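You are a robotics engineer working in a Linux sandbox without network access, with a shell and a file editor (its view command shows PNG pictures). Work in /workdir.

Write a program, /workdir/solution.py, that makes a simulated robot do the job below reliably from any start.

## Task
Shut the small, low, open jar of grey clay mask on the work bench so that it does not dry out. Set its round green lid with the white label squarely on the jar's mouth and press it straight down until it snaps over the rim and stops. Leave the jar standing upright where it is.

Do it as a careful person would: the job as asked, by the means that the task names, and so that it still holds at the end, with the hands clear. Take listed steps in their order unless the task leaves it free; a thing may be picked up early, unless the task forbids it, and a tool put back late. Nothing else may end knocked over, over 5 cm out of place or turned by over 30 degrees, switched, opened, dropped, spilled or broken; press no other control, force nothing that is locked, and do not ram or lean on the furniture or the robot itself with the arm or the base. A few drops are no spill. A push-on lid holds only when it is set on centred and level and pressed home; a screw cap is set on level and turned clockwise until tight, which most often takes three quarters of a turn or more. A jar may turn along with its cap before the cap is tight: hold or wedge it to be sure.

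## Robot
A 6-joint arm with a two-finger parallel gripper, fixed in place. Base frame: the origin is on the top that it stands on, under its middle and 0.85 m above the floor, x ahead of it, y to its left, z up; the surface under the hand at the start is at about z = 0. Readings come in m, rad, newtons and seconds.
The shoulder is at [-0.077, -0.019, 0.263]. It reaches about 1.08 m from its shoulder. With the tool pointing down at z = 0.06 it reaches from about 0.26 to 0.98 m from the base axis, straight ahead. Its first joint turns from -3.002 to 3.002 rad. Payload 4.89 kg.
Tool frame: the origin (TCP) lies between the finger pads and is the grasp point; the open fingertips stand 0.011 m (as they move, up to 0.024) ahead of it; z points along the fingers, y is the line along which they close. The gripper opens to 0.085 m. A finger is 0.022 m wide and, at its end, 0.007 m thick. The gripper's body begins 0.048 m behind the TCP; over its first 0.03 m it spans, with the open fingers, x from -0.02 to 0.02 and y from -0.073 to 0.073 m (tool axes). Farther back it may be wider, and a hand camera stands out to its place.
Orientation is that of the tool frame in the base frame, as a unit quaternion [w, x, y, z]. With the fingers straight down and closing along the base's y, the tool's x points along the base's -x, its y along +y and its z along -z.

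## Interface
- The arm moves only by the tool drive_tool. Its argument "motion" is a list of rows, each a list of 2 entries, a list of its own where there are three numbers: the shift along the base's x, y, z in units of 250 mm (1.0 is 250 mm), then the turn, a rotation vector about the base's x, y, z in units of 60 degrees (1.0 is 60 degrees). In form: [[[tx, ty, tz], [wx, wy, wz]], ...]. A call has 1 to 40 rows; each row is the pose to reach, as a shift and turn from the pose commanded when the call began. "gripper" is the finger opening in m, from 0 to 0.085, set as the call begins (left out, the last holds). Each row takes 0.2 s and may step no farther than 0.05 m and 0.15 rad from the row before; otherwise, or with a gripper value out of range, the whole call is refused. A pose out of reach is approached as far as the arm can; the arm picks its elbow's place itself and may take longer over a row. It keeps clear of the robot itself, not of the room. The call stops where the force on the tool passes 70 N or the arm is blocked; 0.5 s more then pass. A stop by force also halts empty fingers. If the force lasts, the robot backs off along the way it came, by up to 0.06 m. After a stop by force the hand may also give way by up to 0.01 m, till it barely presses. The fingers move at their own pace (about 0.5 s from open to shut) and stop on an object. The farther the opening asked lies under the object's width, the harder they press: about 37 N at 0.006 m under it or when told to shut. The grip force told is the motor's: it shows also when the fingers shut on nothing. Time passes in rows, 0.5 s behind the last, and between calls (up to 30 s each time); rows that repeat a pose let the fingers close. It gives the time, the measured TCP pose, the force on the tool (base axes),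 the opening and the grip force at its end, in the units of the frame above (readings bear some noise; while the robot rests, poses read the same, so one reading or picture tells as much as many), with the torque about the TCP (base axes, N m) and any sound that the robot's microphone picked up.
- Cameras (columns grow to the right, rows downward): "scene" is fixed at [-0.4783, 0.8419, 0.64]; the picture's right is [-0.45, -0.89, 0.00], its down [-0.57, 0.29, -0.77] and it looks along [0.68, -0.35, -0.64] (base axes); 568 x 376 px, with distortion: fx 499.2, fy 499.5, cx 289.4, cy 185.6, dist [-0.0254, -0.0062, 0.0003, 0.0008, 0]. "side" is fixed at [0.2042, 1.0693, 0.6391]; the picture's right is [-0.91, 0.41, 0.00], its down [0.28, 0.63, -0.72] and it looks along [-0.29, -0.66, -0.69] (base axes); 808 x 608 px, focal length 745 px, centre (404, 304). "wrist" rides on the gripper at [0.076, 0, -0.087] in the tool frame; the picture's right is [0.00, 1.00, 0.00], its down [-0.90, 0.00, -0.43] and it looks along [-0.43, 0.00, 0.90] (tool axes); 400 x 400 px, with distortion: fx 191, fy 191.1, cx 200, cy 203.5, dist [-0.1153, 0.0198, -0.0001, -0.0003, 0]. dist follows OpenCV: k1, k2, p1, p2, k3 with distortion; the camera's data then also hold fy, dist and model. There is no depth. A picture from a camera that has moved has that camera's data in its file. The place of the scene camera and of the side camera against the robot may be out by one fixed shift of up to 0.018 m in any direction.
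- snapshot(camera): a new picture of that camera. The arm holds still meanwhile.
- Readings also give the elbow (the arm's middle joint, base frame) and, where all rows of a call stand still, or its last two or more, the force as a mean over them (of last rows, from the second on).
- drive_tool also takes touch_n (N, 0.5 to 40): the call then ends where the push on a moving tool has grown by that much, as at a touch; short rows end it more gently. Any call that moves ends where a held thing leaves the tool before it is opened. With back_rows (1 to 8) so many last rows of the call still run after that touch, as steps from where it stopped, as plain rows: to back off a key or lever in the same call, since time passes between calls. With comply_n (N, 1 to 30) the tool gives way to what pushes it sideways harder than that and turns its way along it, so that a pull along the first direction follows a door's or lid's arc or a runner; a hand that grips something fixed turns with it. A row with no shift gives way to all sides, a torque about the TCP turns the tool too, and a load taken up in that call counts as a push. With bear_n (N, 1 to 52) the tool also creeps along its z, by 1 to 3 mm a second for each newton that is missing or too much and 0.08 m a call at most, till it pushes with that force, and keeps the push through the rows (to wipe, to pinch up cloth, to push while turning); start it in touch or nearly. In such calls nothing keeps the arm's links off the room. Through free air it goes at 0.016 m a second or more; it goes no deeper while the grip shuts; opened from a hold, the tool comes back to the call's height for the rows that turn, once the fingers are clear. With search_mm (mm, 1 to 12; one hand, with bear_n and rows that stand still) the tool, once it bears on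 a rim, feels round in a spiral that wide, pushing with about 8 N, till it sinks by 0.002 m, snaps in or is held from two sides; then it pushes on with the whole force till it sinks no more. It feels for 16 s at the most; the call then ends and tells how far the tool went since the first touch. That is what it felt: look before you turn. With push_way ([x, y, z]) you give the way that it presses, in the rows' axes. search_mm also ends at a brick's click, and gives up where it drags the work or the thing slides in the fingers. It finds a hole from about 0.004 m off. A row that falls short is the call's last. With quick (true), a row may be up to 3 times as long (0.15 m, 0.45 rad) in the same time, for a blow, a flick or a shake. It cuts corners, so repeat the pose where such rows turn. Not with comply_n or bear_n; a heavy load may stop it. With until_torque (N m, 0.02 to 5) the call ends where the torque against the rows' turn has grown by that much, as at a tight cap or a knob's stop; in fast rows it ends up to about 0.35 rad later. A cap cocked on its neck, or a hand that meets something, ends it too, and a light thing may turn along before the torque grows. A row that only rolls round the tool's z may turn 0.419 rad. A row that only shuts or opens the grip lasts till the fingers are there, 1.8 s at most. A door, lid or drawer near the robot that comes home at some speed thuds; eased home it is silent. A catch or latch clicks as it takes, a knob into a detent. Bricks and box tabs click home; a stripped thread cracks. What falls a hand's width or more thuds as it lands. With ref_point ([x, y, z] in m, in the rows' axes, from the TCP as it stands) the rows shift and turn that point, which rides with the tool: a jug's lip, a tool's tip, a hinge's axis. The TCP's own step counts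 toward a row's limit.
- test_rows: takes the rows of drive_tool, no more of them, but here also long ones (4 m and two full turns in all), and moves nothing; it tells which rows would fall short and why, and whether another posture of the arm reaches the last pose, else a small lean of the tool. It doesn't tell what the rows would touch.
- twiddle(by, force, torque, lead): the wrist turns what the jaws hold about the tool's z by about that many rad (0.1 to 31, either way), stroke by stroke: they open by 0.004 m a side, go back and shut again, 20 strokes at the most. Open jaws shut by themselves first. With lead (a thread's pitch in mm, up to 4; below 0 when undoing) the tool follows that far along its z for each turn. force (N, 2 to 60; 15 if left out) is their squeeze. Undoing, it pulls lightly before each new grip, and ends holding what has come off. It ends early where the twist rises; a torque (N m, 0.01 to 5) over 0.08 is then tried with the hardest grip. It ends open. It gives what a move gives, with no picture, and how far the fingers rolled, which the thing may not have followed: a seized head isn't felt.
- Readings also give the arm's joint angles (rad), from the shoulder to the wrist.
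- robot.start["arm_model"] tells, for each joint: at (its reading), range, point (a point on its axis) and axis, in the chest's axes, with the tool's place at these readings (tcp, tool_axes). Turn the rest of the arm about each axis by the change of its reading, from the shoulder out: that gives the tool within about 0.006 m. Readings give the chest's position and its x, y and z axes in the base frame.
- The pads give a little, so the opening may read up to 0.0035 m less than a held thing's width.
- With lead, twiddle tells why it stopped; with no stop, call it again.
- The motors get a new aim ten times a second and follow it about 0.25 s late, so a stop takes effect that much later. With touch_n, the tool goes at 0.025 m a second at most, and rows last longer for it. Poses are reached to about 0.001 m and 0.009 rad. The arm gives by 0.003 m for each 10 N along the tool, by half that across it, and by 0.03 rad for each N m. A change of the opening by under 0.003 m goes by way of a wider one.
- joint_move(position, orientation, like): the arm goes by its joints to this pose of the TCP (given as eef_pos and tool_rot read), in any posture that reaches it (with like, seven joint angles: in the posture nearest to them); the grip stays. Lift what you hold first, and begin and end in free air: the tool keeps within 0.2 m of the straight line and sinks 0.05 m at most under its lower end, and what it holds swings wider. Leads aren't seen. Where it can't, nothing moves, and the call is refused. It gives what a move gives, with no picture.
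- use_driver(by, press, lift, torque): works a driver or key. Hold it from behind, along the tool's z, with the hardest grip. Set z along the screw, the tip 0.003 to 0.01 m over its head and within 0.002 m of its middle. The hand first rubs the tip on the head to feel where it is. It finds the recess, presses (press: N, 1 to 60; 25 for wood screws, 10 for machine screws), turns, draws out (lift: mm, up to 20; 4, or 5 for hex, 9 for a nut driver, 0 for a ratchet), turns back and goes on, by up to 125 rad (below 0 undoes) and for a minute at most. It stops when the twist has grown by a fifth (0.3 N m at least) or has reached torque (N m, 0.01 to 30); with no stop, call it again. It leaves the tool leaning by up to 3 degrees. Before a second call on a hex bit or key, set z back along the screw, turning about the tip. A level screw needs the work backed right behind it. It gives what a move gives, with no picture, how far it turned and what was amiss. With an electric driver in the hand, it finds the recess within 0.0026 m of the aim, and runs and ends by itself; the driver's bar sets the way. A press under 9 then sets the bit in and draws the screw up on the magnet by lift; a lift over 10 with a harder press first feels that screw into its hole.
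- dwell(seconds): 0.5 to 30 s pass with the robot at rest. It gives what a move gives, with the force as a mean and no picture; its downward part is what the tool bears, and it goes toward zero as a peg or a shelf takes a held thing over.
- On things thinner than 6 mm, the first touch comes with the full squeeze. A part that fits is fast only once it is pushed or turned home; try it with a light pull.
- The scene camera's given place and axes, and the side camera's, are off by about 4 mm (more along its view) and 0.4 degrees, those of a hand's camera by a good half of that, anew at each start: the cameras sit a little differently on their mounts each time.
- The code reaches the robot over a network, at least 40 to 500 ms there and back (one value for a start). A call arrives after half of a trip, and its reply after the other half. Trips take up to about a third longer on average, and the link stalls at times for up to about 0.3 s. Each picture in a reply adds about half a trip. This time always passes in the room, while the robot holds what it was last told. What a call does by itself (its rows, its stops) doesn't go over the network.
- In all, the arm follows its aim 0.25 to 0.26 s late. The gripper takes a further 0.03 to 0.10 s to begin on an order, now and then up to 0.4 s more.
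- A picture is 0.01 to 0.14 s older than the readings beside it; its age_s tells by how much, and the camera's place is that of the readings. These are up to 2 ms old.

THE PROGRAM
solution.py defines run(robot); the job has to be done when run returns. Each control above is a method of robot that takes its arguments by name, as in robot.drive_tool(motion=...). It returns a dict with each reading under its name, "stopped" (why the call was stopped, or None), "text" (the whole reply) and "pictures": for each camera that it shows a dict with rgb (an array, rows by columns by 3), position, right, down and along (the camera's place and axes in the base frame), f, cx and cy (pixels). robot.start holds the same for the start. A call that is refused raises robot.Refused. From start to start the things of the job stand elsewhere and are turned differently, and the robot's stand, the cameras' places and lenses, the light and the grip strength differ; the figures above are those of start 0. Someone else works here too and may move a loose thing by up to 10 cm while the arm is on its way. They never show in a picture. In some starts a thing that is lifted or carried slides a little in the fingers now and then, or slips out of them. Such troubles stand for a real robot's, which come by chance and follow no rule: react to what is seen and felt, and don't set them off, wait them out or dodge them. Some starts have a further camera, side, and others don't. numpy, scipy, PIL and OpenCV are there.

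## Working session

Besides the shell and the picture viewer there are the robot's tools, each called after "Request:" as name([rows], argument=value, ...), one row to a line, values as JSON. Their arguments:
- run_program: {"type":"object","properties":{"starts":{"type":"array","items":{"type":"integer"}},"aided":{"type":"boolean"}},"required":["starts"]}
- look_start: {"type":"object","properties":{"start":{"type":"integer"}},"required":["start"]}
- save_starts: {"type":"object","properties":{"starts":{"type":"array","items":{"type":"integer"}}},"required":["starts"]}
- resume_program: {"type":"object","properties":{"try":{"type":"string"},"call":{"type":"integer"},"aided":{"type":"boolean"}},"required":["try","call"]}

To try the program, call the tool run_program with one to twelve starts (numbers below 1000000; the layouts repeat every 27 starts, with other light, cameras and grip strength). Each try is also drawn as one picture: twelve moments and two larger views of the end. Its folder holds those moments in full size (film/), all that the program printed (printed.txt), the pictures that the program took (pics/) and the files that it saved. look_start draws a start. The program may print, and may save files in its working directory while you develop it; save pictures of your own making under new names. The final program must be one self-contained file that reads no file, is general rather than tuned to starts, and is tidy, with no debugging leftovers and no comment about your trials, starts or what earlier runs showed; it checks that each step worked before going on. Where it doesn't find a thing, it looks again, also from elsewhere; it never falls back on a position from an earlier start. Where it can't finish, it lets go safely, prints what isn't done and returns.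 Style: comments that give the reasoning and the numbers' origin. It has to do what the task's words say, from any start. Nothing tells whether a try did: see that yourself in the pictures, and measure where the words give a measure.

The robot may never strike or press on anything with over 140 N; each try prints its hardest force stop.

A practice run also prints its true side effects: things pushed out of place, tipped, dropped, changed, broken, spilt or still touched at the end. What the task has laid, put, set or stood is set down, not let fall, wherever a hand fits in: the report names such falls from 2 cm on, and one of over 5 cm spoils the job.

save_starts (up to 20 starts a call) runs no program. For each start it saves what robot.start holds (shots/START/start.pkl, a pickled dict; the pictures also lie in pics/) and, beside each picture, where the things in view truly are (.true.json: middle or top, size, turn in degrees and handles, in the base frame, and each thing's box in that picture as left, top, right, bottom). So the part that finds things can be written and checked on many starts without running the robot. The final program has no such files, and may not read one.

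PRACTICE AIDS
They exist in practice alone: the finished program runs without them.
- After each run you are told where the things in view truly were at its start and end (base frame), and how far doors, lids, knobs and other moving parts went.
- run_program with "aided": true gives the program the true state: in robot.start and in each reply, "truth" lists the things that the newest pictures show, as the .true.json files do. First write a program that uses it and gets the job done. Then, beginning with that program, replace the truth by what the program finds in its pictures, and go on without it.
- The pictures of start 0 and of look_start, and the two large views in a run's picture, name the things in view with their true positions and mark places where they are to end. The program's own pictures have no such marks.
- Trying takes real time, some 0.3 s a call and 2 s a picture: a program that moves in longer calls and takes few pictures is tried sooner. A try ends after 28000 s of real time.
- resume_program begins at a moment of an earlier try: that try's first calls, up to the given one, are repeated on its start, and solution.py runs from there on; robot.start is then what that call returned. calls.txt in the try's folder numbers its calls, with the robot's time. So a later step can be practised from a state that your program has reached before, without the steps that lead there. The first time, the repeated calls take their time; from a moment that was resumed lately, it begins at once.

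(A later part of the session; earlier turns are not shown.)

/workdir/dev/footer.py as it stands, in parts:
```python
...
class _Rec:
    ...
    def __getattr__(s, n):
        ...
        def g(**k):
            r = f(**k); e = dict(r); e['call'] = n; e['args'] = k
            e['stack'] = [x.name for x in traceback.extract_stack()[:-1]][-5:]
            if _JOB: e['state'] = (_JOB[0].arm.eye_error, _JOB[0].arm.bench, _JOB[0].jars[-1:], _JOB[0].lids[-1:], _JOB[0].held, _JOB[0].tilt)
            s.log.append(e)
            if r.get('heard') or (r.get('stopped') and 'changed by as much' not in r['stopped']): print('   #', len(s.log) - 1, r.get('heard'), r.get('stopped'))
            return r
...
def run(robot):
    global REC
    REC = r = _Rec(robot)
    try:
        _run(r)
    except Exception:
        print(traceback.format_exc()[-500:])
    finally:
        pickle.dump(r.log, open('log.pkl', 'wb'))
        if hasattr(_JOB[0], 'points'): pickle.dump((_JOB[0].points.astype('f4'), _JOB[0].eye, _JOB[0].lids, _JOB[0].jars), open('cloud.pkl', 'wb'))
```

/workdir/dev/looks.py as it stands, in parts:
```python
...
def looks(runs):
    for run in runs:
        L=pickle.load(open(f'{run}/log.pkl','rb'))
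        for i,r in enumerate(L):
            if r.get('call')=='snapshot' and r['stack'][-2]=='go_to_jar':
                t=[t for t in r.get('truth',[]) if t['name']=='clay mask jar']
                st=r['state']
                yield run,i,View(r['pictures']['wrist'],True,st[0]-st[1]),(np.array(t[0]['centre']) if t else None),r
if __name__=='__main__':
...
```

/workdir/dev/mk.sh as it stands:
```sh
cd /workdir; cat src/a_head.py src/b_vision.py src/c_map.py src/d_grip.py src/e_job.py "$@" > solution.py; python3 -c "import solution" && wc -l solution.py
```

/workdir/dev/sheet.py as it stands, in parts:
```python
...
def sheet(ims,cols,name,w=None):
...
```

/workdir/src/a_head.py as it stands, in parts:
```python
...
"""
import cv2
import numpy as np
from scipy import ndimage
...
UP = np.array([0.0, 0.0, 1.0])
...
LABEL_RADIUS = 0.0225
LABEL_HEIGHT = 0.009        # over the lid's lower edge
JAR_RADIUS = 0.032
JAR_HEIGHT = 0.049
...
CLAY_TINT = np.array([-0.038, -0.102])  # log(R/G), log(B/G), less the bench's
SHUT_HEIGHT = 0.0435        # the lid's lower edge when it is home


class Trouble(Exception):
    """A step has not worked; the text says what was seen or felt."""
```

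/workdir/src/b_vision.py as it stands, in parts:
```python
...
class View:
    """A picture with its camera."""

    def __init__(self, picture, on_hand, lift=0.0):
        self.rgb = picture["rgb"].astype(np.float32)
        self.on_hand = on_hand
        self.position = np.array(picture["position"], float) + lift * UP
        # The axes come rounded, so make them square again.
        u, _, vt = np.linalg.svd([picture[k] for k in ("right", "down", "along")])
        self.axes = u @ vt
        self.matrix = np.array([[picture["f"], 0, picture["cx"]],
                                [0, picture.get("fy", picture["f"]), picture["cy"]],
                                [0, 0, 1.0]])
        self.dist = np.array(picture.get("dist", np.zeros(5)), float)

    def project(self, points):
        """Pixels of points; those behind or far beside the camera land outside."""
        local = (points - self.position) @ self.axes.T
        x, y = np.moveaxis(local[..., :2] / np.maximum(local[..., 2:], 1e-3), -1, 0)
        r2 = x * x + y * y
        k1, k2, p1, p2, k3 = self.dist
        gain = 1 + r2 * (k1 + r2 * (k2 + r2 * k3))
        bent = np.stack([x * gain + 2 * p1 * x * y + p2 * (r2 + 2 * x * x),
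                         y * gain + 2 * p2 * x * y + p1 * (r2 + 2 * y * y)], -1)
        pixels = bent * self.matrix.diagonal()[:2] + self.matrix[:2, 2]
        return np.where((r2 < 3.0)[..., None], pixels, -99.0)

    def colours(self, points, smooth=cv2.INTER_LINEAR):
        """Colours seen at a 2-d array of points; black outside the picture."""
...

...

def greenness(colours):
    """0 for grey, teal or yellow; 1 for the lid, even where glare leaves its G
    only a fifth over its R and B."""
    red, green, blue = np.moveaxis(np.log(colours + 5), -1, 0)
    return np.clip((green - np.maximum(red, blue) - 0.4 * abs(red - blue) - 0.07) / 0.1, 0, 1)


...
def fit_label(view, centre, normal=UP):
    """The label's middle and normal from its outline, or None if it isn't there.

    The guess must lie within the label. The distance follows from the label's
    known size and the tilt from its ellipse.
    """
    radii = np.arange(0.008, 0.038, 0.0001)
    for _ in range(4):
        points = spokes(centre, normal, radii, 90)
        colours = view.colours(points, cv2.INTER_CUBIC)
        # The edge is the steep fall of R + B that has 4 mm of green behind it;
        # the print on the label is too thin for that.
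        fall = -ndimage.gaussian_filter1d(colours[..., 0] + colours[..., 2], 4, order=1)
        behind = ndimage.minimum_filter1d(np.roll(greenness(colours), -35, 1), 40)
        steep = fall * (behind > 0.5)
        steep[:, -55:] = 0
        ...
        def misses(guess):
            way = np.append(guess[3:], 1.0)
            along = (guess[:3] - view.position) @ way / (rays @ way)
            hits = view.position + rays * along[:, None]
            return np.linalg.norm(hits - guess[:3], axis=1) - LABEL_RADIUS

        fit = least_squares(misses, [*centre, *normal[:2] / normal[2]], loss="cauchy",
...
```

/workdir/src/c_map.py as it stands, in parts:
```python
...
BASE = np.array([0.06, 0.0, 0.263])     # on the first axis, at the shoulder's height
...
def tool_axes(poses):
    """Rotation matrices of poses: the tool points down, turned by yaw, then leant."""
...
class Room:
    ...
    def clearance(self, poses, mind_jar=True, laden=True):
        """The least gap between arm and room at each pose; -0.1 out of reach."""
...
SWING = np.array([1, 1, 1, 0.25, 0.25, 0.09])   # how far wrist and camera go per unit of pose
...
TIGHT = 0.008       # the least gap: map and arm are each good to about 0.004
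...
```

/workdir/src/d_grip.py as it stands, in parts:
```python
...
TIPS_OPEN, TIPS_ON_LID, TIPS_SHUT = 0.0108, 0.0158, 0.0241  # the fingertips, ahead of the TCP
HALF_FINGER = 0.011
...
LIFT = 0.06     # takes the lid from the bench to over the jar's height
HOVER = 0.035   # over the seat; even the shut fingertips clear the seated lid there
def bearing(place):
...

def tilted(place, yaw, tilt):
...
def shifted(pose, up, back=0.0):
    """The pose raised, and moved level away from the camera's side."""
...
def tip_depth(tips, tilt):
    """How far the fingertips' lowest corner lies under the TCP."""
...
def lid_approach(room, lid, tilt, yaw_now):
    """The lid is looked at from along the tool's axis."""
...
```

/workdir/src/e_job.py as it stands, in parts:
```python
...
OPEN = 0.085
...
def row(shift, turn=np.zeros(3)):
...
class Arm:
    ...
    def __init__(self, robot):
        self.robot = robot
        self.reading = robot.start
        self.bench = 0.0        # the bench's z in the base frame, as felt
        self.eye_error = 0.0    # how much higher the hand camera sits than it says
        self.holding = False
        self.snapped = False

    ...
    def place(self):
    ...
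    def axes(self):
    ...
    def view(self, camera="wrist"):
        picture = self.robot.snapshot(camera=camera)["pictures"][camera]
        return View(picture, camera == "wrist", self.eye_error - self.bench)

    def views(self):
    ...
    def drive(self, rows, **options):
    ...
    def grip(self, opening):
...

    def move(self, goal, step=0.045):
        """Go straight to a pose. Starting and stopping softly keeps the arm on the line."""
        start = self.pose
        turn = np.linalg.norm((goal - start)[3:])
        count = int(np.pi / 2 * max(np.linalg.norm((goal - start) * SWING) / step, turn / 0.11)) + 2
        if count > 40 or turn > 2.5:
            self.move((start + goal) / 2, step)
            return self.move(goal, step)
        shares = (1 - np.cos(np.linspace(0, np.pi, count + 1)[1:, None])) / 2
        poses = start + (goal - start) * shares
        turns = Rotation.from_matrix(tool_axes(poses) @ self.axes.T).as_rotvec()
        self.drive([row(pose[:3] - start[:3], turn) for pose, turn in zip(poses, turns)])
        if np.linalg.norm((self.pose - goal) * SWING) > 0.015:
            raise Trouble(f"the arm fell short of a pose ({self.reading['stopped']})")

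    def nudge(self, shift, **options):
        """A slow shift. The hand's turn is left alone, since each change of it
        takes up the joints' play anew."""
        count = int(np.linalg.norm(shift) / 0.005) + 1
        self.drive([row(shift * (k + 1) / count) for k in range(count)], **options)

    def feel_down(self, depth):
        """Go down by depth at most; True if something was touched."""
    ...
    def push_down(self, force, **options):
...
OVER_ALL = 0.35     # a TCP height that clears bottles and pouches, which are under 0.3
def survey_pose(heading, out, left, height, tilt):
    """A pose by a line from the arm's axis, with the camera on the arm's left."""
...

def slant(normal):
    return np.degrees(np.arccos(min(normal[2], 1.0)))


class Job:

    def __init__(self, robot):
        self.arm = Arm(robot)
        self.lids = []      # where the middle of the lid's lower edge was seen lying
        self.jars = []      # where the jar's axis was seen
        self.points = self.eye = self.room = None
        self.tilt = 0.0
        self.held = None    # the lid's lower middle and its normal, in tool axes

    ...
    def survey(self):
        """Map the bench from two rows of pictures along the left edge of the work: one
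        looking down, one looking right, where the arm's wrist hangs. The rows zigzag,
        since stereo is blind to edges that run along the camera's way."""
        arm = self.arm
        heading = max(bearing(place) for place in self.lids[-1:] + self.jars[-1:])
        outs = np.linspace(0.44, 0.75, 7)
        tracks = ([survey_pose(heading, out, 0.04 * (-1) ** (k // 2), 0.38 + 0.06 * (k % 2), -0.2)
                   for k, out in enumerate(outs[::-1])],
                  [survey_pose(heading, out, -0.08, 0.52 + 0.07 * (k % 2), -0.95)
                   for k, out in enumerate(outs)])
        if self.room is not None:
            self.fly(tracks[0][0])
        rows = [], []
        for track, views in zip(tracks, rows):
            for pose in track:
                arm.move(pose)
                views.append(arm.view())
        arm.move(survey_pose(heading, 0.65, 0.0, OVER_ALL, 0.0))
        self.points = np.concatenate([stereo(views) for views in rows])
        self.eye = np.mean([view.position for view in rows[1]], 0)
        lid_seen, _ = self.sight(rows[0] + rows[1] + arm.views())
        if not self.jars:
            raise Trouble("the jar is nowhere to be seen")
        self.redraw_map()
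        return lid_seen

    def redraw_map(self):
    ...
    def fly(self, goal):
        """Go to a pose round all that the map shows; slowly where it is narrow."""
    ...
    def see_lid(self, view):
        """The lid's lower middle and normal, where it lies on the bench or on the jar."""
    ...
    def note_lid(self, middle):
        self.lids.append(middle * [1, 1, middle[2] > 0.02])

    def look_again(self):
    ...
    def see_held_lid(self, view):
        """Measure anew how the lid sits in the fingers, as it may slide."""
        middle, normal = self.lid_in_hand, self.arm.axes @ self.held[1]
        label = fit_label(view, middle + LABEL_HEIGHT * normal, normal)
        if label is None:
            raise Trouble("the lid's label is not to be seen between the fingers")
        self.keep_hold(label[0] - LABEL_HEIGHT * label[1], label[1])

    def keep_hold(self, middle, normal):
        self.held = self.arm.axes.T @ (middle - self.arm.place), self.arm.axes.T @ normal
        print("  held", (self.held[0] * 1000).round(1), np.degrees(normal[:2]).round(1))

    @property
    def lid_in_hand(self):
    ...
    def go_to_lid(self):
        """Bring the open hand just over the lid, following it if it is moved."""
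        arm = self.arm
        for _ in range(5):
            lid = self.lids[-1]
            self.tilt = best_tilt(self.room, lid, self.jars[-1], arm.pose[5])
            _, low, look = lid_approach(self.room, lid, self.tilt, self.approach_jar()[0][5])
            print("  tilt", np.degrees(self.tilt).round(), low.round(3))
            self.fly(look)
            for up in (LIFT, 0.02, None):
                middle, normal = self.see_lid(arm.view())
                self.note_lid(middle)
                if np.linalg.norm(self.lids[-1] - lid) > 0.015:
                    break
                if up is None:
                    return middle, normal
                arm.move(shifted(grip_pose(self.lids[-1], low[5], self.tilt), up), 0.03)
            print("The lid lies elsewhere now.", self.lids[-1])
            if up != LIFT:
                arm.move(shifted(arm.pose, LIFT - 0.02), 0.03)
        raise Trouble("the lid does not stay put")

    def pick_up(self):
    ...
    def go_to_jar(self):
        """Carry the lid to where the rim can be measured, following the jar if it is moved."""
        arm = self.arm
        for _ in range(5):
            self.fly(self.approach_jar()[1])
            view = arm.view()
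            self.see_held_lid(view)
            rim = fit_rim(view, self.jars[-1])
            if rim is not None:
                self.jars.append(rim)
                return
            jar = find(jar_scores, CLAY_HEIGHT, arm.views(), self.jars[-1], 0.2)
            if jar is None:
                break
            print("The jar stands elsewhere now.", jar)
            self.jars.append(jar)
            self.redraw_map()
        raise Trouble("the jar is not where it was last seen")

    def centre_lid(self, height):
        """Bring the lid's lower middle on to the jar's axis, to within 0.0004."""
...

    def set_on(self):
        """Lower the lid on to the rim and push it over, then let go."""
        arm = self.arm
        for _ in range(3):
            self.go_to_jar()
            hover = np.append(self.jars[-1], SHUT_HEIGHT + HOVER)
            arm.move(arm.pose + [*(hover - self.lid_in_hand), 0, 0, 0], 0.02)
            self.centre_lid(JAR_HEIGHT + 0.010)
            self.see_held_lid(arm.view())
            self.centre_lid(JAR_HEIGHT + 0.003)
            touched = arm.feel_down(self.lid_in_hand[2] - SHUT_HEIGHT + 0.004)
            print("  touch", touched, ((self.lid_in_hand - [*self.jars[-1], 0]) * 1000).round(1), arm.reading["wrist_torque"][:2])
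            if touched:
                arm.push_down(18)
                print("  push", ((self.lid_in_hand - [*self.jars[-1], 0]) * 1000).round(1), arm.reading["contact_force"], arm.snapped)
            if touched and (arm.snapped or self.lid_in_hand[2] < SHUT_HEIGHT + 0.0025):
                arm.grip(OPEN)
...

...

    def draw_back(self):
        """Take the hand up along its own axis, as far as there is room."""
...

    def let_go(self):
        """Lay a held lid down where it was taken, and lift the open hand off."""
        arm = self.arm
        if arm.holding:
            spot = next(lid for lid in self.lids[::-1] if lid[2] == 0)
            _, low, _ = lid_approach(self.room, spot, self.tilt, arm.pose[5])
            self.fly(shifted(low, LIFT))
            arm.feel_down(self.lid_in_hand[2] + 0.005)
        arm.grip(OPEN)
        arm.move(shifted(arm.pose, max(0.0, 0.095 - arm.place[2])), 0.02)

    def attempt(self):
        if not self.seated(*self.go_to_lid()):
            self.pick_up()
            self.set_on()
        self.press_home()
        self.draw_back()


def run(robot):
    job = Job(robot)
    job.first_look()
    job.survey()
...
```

```bash
cd /workdir; cat > dev/trace.py <<'E'
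import sys,pickle,numpy as np
from scipy.spatial.transform import Rotation
np.set_printoptions(precision=1,suppress=True,linewidth=170)
L=pickle.load(open(sys.argv[1]+'/log.pkl','rb')); a,b=int(sys.argv[2]),int(sys.argv[3])
for i,r in enumerate(L):
    if 'eef_pos' in r: last=r
    if not a<=i<=b: continue
    T={t['name']:t for t in r.get('truth',[])}
    s=f"{i} {r.get('call','')[:4]} {'/'.join(r.get('stack',[''])[-3:])[-34:]:34s}"
    if 'eef_pos' in r: s+=f" t={r['time']:.0f} {np.array(r['eef_pos'])*1000} F{np.array(r['contact_force'])} o={r['opening']*1000:.1f} {r['finger_force']}"
    if 'lid' in T and r.get('call')=='snapshot':
        R=Rotation.from_quat(np.roll(last['tool_rot'],-1))
        s+=f" lid {np.array(T['lid']['centre'])*1000} intool {R.inv().apply(np.array(T['lid']['centre'])-last['eef_pos'])*1000} tilt {T['lid']['tilt']}"
        if 'clay mask jar' in T: s+=f" jar {np.array(T['clay mask jar']['centre'])*1000}"
    print(s, r.get('heard',''))
E
python3 dev/trace.py runs/009_start9 40 75; python3 dev/trace.py runs/009_start17 55 72
cat > dev/t3.py <<'E'
import sys,pickle,glob
sys.path.insert(0,'dev')
from sheet import *
ims=[]
for run in ('009_start12','009_start15','009_start9','008_start0'):
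    L=pickle.load(open(f'runs/{run}/log.pkl','rb'))
    ps=[r['pictures']['wrist']['rgb'] for r in L[1:] if r.get('call')=='snapshot' and r['stack'][-2]=='survey']
    ims.append((np.sort(ps,0)[-3][210:310,100:300].astype(float)*1.5).clip(0,255).astype(np.uint8))
sheet(ims,2,'dev/c.png',800)
E
python3 dev/t3.py
```

```text
40 driv pick_up/nudge/drive                t=72 [ 20.5 770.2  38.3] F[ 0.7  0.3 -0.2] o=85.2 0.0 
41 driv feel_down/nudge/drive              t=75 [ 21.  770.6  12.7] F[0.  0.8 0.5] o=85.2 0.3 
42 driv pick_up/nudge/drive                t=76 [ 21.2 770.1  17.9] F[ 0.1 -0.3  0.8] o=85.2 0.0 
43 driv pick_up/grip/drive                 t=78 [ 21.2 770.1  17.9] F[-0.4  0.1 -0.4] o=71.4 42.5 
44 snap attempt/pick_up/view               lid [ 21. 771.   5.] intool [ 2.9  0.6 12.6] tilt 0 jar [371. 641.  25.] 
45 driv pick_up/move/drive                 t=80 [ 20.3 770.4  79. ] F[-1.   0.1 -0.9] o=71.4 42.6 
46 driv fly/move/drive                     t=84 [155.1 630.9 221.4] F[0.7 0.5 0.7] o=71.4 42.1 
47 driv fly/move/drive                     t=86 [232.1 619.2 304.9] F[-0.2  0.1 -0.7] o=71.4 42.7 
48 driv fly/move/drive                     t=88 [294.9 631.  285. ] F[-0.4  0.8 -0.1] o=70.8 42.2 
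49 driv fly/move/drive                     t=90 [340.4 636.3 225.4] F[-0.4 -0.6 -0.9] o=70.8 42.1 
50 driv fly/move/drive                     t=91 [356.6 632.5 180.2] F[-1.  -0.2  0.4] o=70.8 41.6 
51 driv fly/move/drive                     t=93 [374.7 613.6 138.6] F[-0.5 -0.2  0. ] o=70.8 42.2 
52 driv fly/move/drive                     t=95 [385.2 595.1  96.8] F[-0.2 -1.  -1.8] o=70.8 41.9 
53 snap set_on/go_to_jar/view              lid [385. 596.  83.] intool [ 3.3  0.  13.4] tilt 2 jar [371. 641.  25.] 
54 driv set_on/move/drive                  t=97 [371.1 641.7  96.8] F[-0.2 -1.1 -0.4] o=70.8 42.0 
55 driv centre_lid/nudge/drive             t=99 [370.8 639.1  76. ] F[ 0.3  0.4 -0.4] o=70.6 41.5 
56 driv centre_lid/nudge/drive             t=100 [371.8 640.4  77.7] F[0.3 0.2 0. ] o=70.6 41.7 
57 driv centre_lid/nudge/drive             t=101 [371.8 640.3  77.6] F[0.1 0.2 0.5] o=70.6 41.8 
58 driv centre_lid/nudge/drive             t=102 [369.8 640.8  76.7] F[-1.3  1.2 -0.1] o=70.6 42.1 
59 snap attempt/set_on/view                lid [370. 642.  62.] intool [ 3.7  0.5 14.3] tilt 6 jar [371. 641.  25.] 
60 driv centre_lid/nudge/drive             t=103 [371.1 639.3  72.5] F[1.5 0.6 0.2] o=70.6 41.9 
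61 driv centre_lid/nudge/drive             t=104 [370.9 641.   70.6] F[0.  0.6 0.3] o=70.6 41.4 
62 driv centre_lid/nudge/drive             t=105 [371.2 639.8  71.7] F[-0.7  0.7 -0.1] o=70.6 41.9 
63 driv feel_down/nudge/drive              t=106 [371.1 640.3  66.5] F[-0.7 -0.7  1.4] o=70.6 42.1 
64 driv set_on/push_down/drive             t=109 [371.7 640.4  62.7] F[-0.1 -3.4 17.7] o=70.6 42.7 snap
65 driv set_on/grip/drive                  t=111 [371.4 640.2  63. ] F[-0.4  0.7  0.5] o=85.2 0.0 
66 driv set_on/move/drive                  t=113 [371.6 639.6  90. ] F[-0.1  0.   0.5] o=85.2 0.0 
67 snap attempt/press_home/view            lid [371. 642.  48.] intool [ 9.8  0.1 40.9] tilt 0 jar [371. 642.  25.] 
68 driv press_home/grip/drive              t=116 [371.7 639.7  90.3] F[-0.3 -0.6  0.4] o=0.2 34.2 
69 driv press_home/nudge/drive             t=116 [374.1 635.8  90. ] F[-0.1 -0.7  0.2] o=0.2 34.8 
70 driv feel_down/nudge/drive              t=118 [374.6 636.   78.4] F[ 0.2 -0.4  1. ] o=0.2 32.6 
71 driv press_home/push_down/drive         t=121 [375.4 637.3  77.7] F[-3.5 -5.2 28.5] o=0.2 32.9 
72 driv press_home/move/drive              t=122 [373.  635.1  85.2] F[ 0.3  0.4 -0.2] o=0.2 34.3 
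73 driv press_home/grip/drive              t=124 [373.1 635.1  85.4] F[ 0.3  0.7 -0.1] o=85.1 0.0 
74 snap attempt/press_home/view            lid [372. 643.  48.] intool [14.3  1.2 35.4] tilt 0 jar [372. 643.  25.] 
75 driv draw_back/move/drive               t=126 [372.3 642.2 124.7] F[-1.7 -0.5  0.4] o=85.1 0.0 
55 driv centre_lid/nudge/drive             t=94 [147.6 835.6  72.1] F[-0.2  0.3 -0.4] o=72.1 43.9 
56 driv feel_down/nudge/drive              t=95 [147.2 835.6  68.7] F[-0.2 -0.8 -0.7] o=72.1 43.7 
57 driv set_on/push_down/drive             t=97 [147.4 835.9  63.5] F[-1.  -0.9 13.4] o=72.1 44.0 snap
58 driv set_on/grip/drive                  t=99 [147.5 835.7  63.2] F[-0.6 -0.5  0.4] o=85.2 0.1 
59 driv set_on/move/drive                  t=101 [147.  835.3  90.5] F[0.1 0.  0.1] o=85.2 0.0 
60 snap attempt/press_home/view            lid [149. 838.  48.] intool [-18.5  -0.7  38.4] tilt 0 jar [149. 838.  25.] 
61 driv let_go/grip/drive                  t=102 [147.  835.2  90.3] F[ 0.2 -0.2 -0.6] o=85.2 0.0 
62 driv let_go/move/drive                  t=103 [146.9 835.2  95. ] F[-1.3  1.  -0.2] o=85.2 0.1 
63 snap look_again/views/view              lid [149. 838.  48.] intool [-20.6  -0.8  42.4] tilt 0 jar [149. 838.  25.] 
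64 snap look_again/views/view              lid [149. 838.  48.] intool [-20.6  -0.8  42.4] tilt 0 jar [149. 838.  25.] 
65 snap look_again/views/view              lid [149. 838.  48.] intool [-20.6  -0.8  42.4] tilt 0 jar [149. 838.  25.] 
66 driv fly/move/drive                     t=112 [104.2 798.8 163.6] F[-0.5 -0.9 -0.3] o=85.2 0.0 
67 snap attempt/go_to_lid/view             lid [149. 838.  48.] intool [ -5.7   0.5 129.9] tilt 0 jar [149. 838.  25.] 
68 driv go_to_lid/move/drive               t=113 [147.9 836.  125.2] F[0.2 0.3 0.4] o=85.2 0.1 
69 snap attempt/go_to_lid/view             lid [149. 838.  48.] intool [-36.9  -0.2  67.8] tilt 0 jar [149. 838.  25.] 
70 driv go_to_lid/move/drive               t=115 [146.5 836.2  84.6] F[0.8 0.1 0.3] o=85.2 0.0 
71 snap attempt/go_to_lid/view             lid [149. 838.  48.] intool [-15.7   0.3  33.2] tilt 0 jar [149. 838.  25.] 
72 snap attempt/press_home/view            lid [149. 838.  48.] intool [-15.7   0.3  33.2] tilt 0 jar [149. 838.  25.] 
```

View /workdir/dev/c.png

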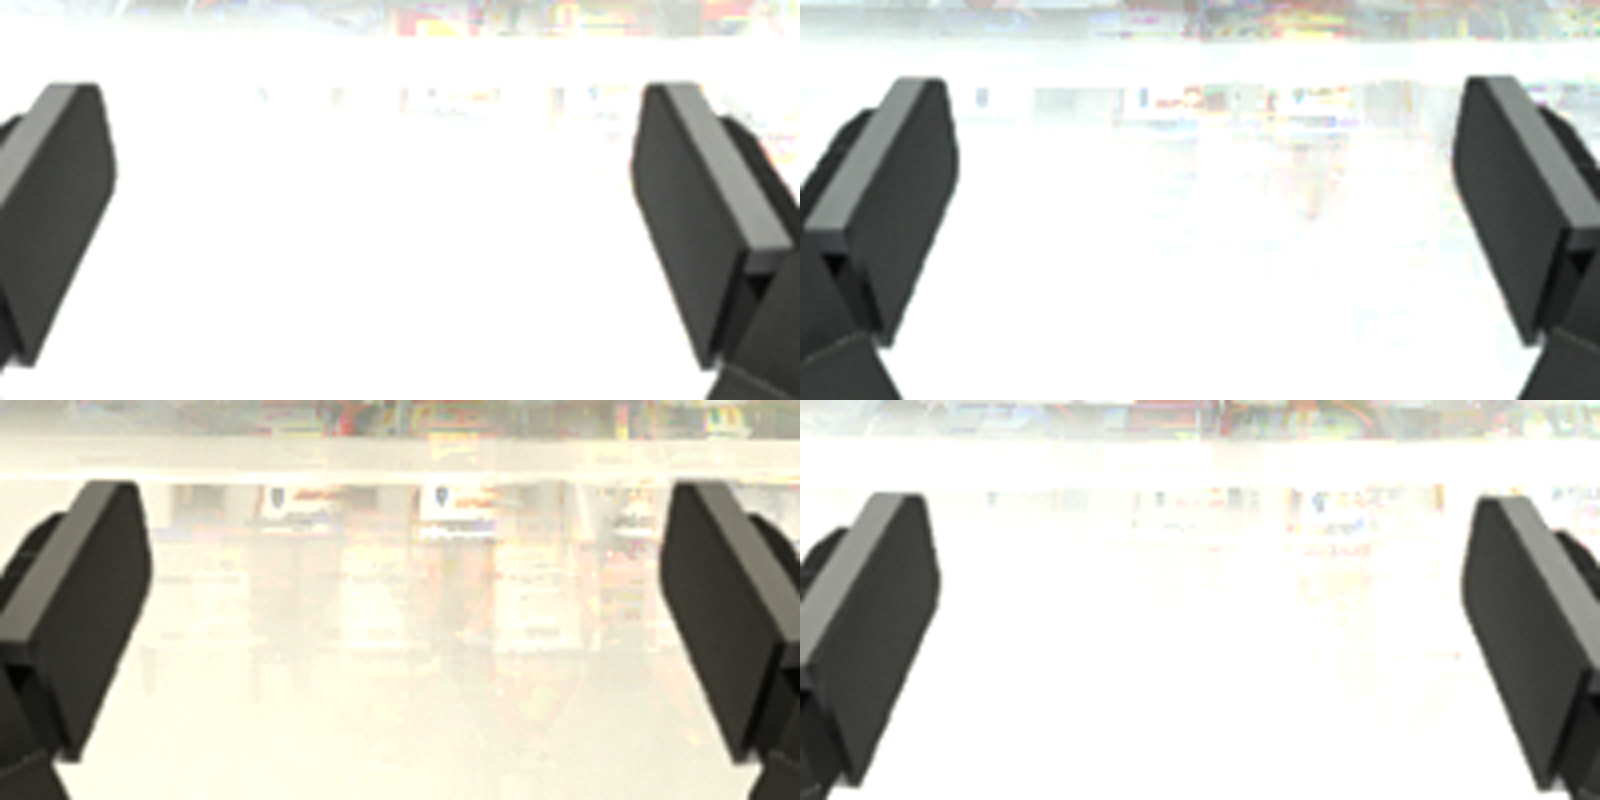

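```bash
cd /workdir; cat > dev/t_cal.py <<'E'
import sys,pickle,time,os,glob,copy
exec(''.join(open(f'src/{f}.py').read() for f in('a_head','b_vision')))
from scipy.optimize import minimize
np.set_printoptions(precision=1,suppress=True,linewidth=170)
def mount_error(views, place, axes, opening):
    view=copy.copy(views[-1])
    view.rgb=np.log(np.sort([v.rgb for v in views],0)[-3]+20)
    inner=opening/2
    outline=np.array([(0.011,inner+0.0065,0.0),(0.011,inner+0.0065,0.0108),(0.011,inner,0.0108),(-0.011,inner,0.0108),(-0.011,inner,-0.02)])
    outward=np.array([(0,1,0),(0.6,0,0.8),(0,-1,0),(0,-1,0.)])
    edges=np.linspace(outline[:-1],outline[1:],12)[2:-2]
    sides=np.array([(1,1,1),(1,-1,1)])[:,None,None]
    def contrast(error,width):
        out,ins=(view.colours(place+((edges+k*width*outward)*sides-error).reshape(2,-1,3)@axes.T,cv2.INTER_CUBIC).mean() for k in(1,-1))
        return ins-out
    error=np.zeros(3)
    for width in(0.006,0.003,0.0015,0.0007):
        tries=error+np.mgrid[-4:5,-4:5,-4:5].reshape(3,-1).T*width/3
        error=min(tries,key=lambda e:contrast(e,width/2))
    return error,contrast(error,0.001)
for run in sorted(glob.glob('runs/00[89]*')):
    L=pickle.load(open(f'{run}/log.pkl','rb')); vs=[]
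    for r in L:
        if 'eef_pos' in r: last=r
        if r.get('call')=='snapshot' and r['stack'][-2]=='survey': vs.append(View(r['pictures']['wrist'],True)); ref=last
    if len(vs)<14: continue
    ax=lambda r:Rotation.from_quat(np.roll(r['tool_rot'],-1)).as_matrix()
    t=time.time(); e,c=mount_error(vs,np.array(ref['eef_pos']),ax(ref),0.0852); t=time.time()-t
    errs=[]
    for r in L:
        if 'eef_pos' in r: last=r
        if r.get('call')=='snapshot' and r['stack'][-2] in('pick_up','set_on','go_to_jar'):
            T={t['name']:t for t in r['truth']}; lid=np.array(T['lid']['centre'])+[0,0,0.004]
            f=fit_label(View(r['pictures']['wrist'],True),lid)
            errs.append(ax(last).T@(lid-f[0]))
    print(run,e*1000,round(c,2),np.mean(errs,0)*1000,(np.mean(errs,0)-e)*1000,round(t,1))
E
python3 dev/t_cal.py
```

```text
runs/008_start0 [0.5 0.2 2.8] -0.76 [0.7 0.3 0.3] [ 0.2  0.1 -2.4] 0.4
runs/008_start3 [1.7 0.3 2. ] -0.77 [ 2.1  0.1 -0.1] [ 0.4 -0.2 -2.1] 0.4
runs/008_start7 [0.  0.5 2.8] -0.69 [0.6 0.4 0. ] [ 0.5 -0.1 -2.8] 0.4
runs/009_start1 [0.8 0.3 3.6] -0.71 [0.  0.2 1.7] [-0.8 -0.  -1.8] 0.4
runs/009_start12 [-0.5  5.3  1.1] -0.69 [-0.2  5.2 -1.9] [ 0.3 -0.1 -2.9] 0.4
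runs/009_start15 [ 1.3 -1.3 -4.4] -0.7 [ 2.1 -0.6 -7.1] [ 0.9  0.7 -2.6] 0.4
runs/009_start17 [-0.7  0.2  2.1] -0.69 [-1.2 -0.1 -0.8] [-0.5 -0.3 -2.9] 0.4
runs/009_start9 [ 0.  -0.5 -1.4] -0.71 [ 0.4 -0.4 -3.8] [ 0.4  0.1 -2.3] 0.3
```

```bash
cd /workdir; python3 - <<'E'
p='src/b_vision.py'; s=open(p).read()
a=s.index("    def __init__(self, picture"); b=s.index("        self.matrix = ")
s=s[:a]+'''    def __init__(self, picture, on_hand):
        self.rgb = picture["rgb"].astype(np.float32)
        self.on_hand = on_hand
        self.position = np.array(picture["position"], float)
        # The axes come rounded, so make them square again.
        u, _, vt = np.linalg.svd([picture[k] for k in ("right", "down", "along")])
        self.axes = u @ vt
'''+s[b:]
s=s.replace('''    def project(self, points):''','''    def moved(self, shift):
        """The same picture, with the camera shifted along its own axes."""
        view = copy.copy(self)
        view.position = self.position + shift @ self.axes
        return view

    def project(self, points):''')
s=s.replace('''def greenness(colours):''','''# The outline of an open finger's pad as the hand camera sees it, in tool axes,
# and the way out of the pad from each of the four edges.
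PAD_OUTLINE = np.array([(0.011, 0.0491, -0.0025), (0.011, 0.0491, 0.0083), (0.011, 0.0426, 0.0083),
                        (-0.011, 0.0426, 0.0083), (-0.011, 0.0426, -0.0225)])
PAD_OUTWARD = np.array([(0, 1, 0), (0.6, 0, 0.8), (0, -1, 0), (0, -1, 0)])


def mount_error(views, place, axes):
    """How far the hand camera sits from its given place, in its own axes.

    The dark fingers stand still in all views, so they are what stays dark among
    each pixel's brightest values. The tool's place and axes are those of the last view.
    """
    view = copy.copy(views[-1])
    view.rgb = np.log(np.sort([other.rgb for other in views], 0)[-3] + 20)
    edges = np.linspace(PAD_OUTLINE[:-1], PAD_OUTLINE[1:], 12)[2:-2]

    def brightness(shift, outward):
        pad = (edges + outward * PAD_OUTWARD).reshape(-1, 3)
        both = place + np.array([pad, pad * [1, -1, 1]]) @ axes.T
        return view.moved(shift).colours(both, cv2.INTER_CUBIC).mean()

    error = np.zeros(3)
    for width in (0.003, 0.0015, 0.0008, 0.0004):
        shifts = error + np.mgrid[-4:5, -4:5, -4:5].reshape(3, -1).T * width * 0.7
        error = max(shifts, key=lambda shift: brightness(shift, width) - brightness(shift, -width))
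    return error


def greenness(colours):''')
s=s.replace('''    known size and the tilt from its ellipse.
    """
    radii = np.arange(0.008, 0.038, 0.0001)
''','''    known size and the tilt from its ellipse. Seen square on, the ellipse says
    little, so the guessed tilt weighs in like one outline point that is 0.0001
    off for each degree.
    """
    radii = np.arange(0.008, 0.038, 0.0001)
    expected = normal[:2] / normal[2]
''')
s=s.replace('''            return np.linalg.norm(hits - guess[:3], axis=1) - LABEL_RADIUS
''','''            return np.r_[np.linalg.norm(hits - guess[:3], axis=1) - LABEL_RADIUS,
                         0.006 * (guess[3:] - expected)]
''')
open(p,'w').write(s)
p='src/a_head.py'; s=open(p).read(); s=s.replace("import cv2\n","import copy\n\nimport cv2\n"); open(p,'w').write(s)

p='src/e_job.py'; s=open(p).read()
def rep(x,y):
    global s
    assert x in s, x
    s=s.replace(x,y)
def between(x,y,new):
    global s
    a=s.index(x); b=s.index(y,a) if y else len(s)
    s=s[:a]+new+s[b:]
rep('''        self.eye_error = 0.0    # how much higher the hand camera sits than it says''','''        self.eye_error = np.zeros(3)    # of the hand camera's place, in its own axes''')
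rep('''        picture = self.robot.snapshot(camera=camera)["pictures"][camera]
        return View(picture, camera == "wrist", self.eye_error - self.bench)
''','''        view = View(self.robot.snapshot(camera=camera)["pictures"][camera], camera == "wrist")
        return view.moved(self.eye_error) if view.on_hand else view
''')
between("    def move(self, goal","    def nudge",'''    def move(self, goal, step=0.045, tries=2):
        """Go straight to a pose. Starting and stopping softly keeps the arm on the line."""
        start = self.pose
        turn = np.linalg.norm((goal - start)[3:])
        count = int(np.pi / 2 * max(np.linalg.norm((goal - start) * SWING) / step, turn / 0.11)) + 2
        if count > 40 or turn > 2.5:
            self.move((start + goal) / 2, step)
            self.move(goal, step)
            return
        shares = (1 - np.cos(np.linspace(0, np.pi, count + 1)[1:, None])) / 2
        poses = start + (goal - start) * shares
        turns = Rotation.from_matrix(tool_axes(poses) @ self.axes.T).as_rotvec()
        self.drive([row(pose[:3] - start[:3], turn) for pose, turn in zip(poses, turns)])
        if self.reading["stopped"]:
            raise Trouble(f"the arm was stopped: {self.reading['stopped']}")
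        # Rows count from the commanded pose, which lies up to 0.013 too deep after a push.
        miss = np.linalg.norm((self.pose - goal) * SWING)
        if miss > 0.006 and tries > 1:
            self.move(goal, step, tries - 1)
        elif miss > 0.015:
            raise Trouble("the arm fell short of a pose")

''')
between("def slant","class Job",'')
rep('''        self.tilt = 0.0
''','''        self.tilt = 0.0     # of the hand when the lid in it is level
        self.spot = None    # where the lid was taken from the bench
''')
rep('''        if self.room is not None:
            self.fly(tracks[0][0])
''','''        if self.room is not None:
            self.fly(tracks[0][0])
        elif np.linalg.norm((arm.place - BASE)[:2]) < 0.42:
            # From so close in, a straight way would lean the elbow back into the body.
            arm.move(survey_pose((heading + bearing(arm.place)) / 2, 0.47, 0.0, OVER_ALL, 0.0))
''')
rep('''        arm.move(survey_pose(heading, 0.65, 0.0, OVER_ALL, 0.0))
''','''        error = mount_error(rows[0] + rows[1], arm.place, arm.axes)
        arm.eye_error += error
        print("  mount", (error * 1000).round(1))
        rows = [[view.moved(error) for view in views] for views in rows]
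        arm.move(survey_pose(heading, 0.65, 0.0, OVER_ALL, 0.0))
''')
rep('''        self.lids.append(middle * [1, 1, middle[2] > 0.02])
''','''        on_jar = middle[2] > 0.03
        self.lids.append(middle * [1, 1, on_jar])
        if on_jar and np.linalg.norm(middle[:2] - self.jars[-1]) > JAR_RADIUS:
            self.jars.append(middle[:2])
            self.redraw_map()
''')
rep('''        self.keep_hold(label[0] - LABEL_HEIGHT * label[1], label[1])
''','''        self.keep_hold(label[0] - LABEL_HEIGHT * label[1], label[1])
        # Between flat pads it can turn only about the line along which they close.
        tilt = np.arctan2(self.held[1][0], -self.held[1][2])
        if abs(tilt - self.tilt) > np.radians(3):
            self.tilt = tilt
''')
rep('''                middle, normal = self.see_lid(arm.view())
                self.note_lid(middle)
''','''                self.note_lid(self.see_lid(arm.view())[0])
''')
rep("                    return middle, normal\n","                    return\n")
rep('''        middle, normal = self.see_lid(arm.view())
        if on_bench:
            # Here the lid's height is known, which shows the camera's error in height.
            arm.eye_error -= middle[2]
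            middle[2] = 0.0
        print("  bench %.4f eye %.4f" % (arm.bench, arm.eye_error), arm.reading["opening"])
''','''        view = arm.view()
        middle, normal = self.see_lid(view)
        print("  bench %.4f lid z %.4f" % (arm.bench, middle[2]), arm.reading["opening"])
        if on_bench:
            # Here the lid's height is known, which shows what is left of the camera's error.
            arm.eye_error -= view.axes @ UP * middle[2]
            self.spot = middle = middle * [1, 1, 0]
''')
between("    def set_on(self):","    def draw_back",'''    def level_over_jar(self, height):
        """Hold the lid level over the jar, with its lower edge at that height."""
        pose = tilted(np.zeros(3), self.arm.pose[5], self.tilt)
        pose[:3] = np.append(self.jars[-1], height) - tool_axes(pose) @ self.held[0]
        if self.room.clearance(pose, mind_jar=False)[0] < TIGHT / 2:
            raise Trouble("the lid has turned in the fingers and there is no room to level it")
        self.arm.move(pose, 0.02)

    def set_on(self):
        """Lower the lid on to the rim and push it over, then let go."""
        arm = self.arm
        for _ in range(3):
            self.go_to_jar()
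            self.level_over_jar(SHUT_HEIGHT + HOVER)
            for _ in range(3):
                tilt = self.tilt
                self.level_over_jar(JAR_HEIGHT + 0.010)
                self.see_held_lid(arm.view())
                if self.tilt == tilt:
                    break
            self.centre_lid(JAR_HEIGHT + 0.003)
            touched = arm.feel_down(self.lid_in_hand[2] - SHUT_HEIGHT + 0.004)
            print("  touch", touched, ((self.lid_in_hand - [*self.jars[-1], 0]) * 1000).round(1))
            if touched:
                arm.push_down(18)
                print("  push", ((self.lid_in_hand - [*self.jars[-1], 0]) * 1000).round(1), arm.snapped)
            over_rim = touched and self.lid_in_hand[2] < SHUT_HEIGHT + 0.003
            if over_rim or arm.snapped:
                arm.grip(OPEN)
            arm.move(shifted(arm.pose, HOVER), 0.02)
            if not arm.holding:
                return
        raise Trouble("the lid does not go over the rim")

    def press_home(self):
        """Press on the middle of a lid that lies in its seat; True if it is home then."""
        arm = self.arm
        middle, _ = self.see_lid(arm.view())
        self.note_lid(middle)
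        # On the rim its lower edge would be at the jar's full height.
        if abs(middle[2] - SHUT_HEIGHT) > 0.004:
            return False
        arm.grip(0.0)
        depth = tip_depth(TIPS_SHUT, self.tilt)
        corner = arm.axes @ [-HALF_FINGER * np.sign(self.tilt), 0, TIPS_SHUT]
        arm.nudge((middle - arm.place - corner) * [1, 1, 0])
        home = False
        if arm.feel_down(arm.place[2] - depth - LABEL_TOP + 0.004):
            for force in (28, 45):
                arm.push_down(force)
                print("  top", (arm.place[2] - depth).round(4), arm.reading["contact_force"], arm.snapped)
                home = arm.place[2] - depth < LABEL_TOP + 0.0003
                if home and arm.snapped:
                    break
        arm.move(shifted(arm.pose, 0.02), 0.02)
        arm.grip(OPEN)
        middle, normal = self.see_lid(arm.view())
        self.note_lid(middle)
        print("  lid", ((middle - [*self.jars[-1], 0]) * 1000).round(1), np.degrees(normal[:2]).round(1))
        return home and abs(middle[2] - SHUT_HEIGHT) < 0.004

''')
between("    def let_go(self):","def run(",'''    def let_go(self):
        """Lay a held lid down where it was taken, and lift the open hand off."""
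        arm = self.arm
        if arm.holding:
            low = None if self.spot is None else lid_approach(self.room, self.spot, self.tilt, arm.pose[5])[1]
            if low is not None:
                self.fly(shifted(low, LIFT))
            arm.feel_down(min(self.lid_in_hand[2] + 0.005, 0.195))
        arm.grip(OPEN)
        arm.move(shifted(arm.pose, max(0.0, 0.095 - arm.place[2])), 0.02)

    def attempt(self):
        self.go_to_lid()
        if self.lids[-1][2] == 0 or not self.press_home():
            self.pick_up()
            self.set_on()
            if not self.press_home():
                raise Trouble("the lid is not home")
        self.draw_back()


''')
open(p,'w').write(s)
p='src/a_head.py'; s=open(p).read(); s=s.replace("SHUT_HEIGHT = 0.0435        # the lid's lower edge when it is home\n","SHUT_HEIGHT = 0.0435        # the lid's lower edge when it is home; 0.0012 more before the snap\nLABEL_TOP = SHUT_HEIGHT + LABEL_HEIGHT\n"); open(p,'w').write(s)
E
sed -i "s/_JOB\[0\].arm.eye_error,/_JOB[0].arm.eye_error.copy(),/; s/if hasattr(_JOB\[0\], 'points'):/if _JOB[0].points is not None:/" dev/footer.py
sed -i "s/View(r\['pictures'\]\['wrist'\],True,st\[0\]-st\[1\])/View(r['pictures']['wrist'],True).moved(st[0])/" dev/looks.py
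sh dev/mk.sh dev/footer.py
```

```text
1078 solution.py
```

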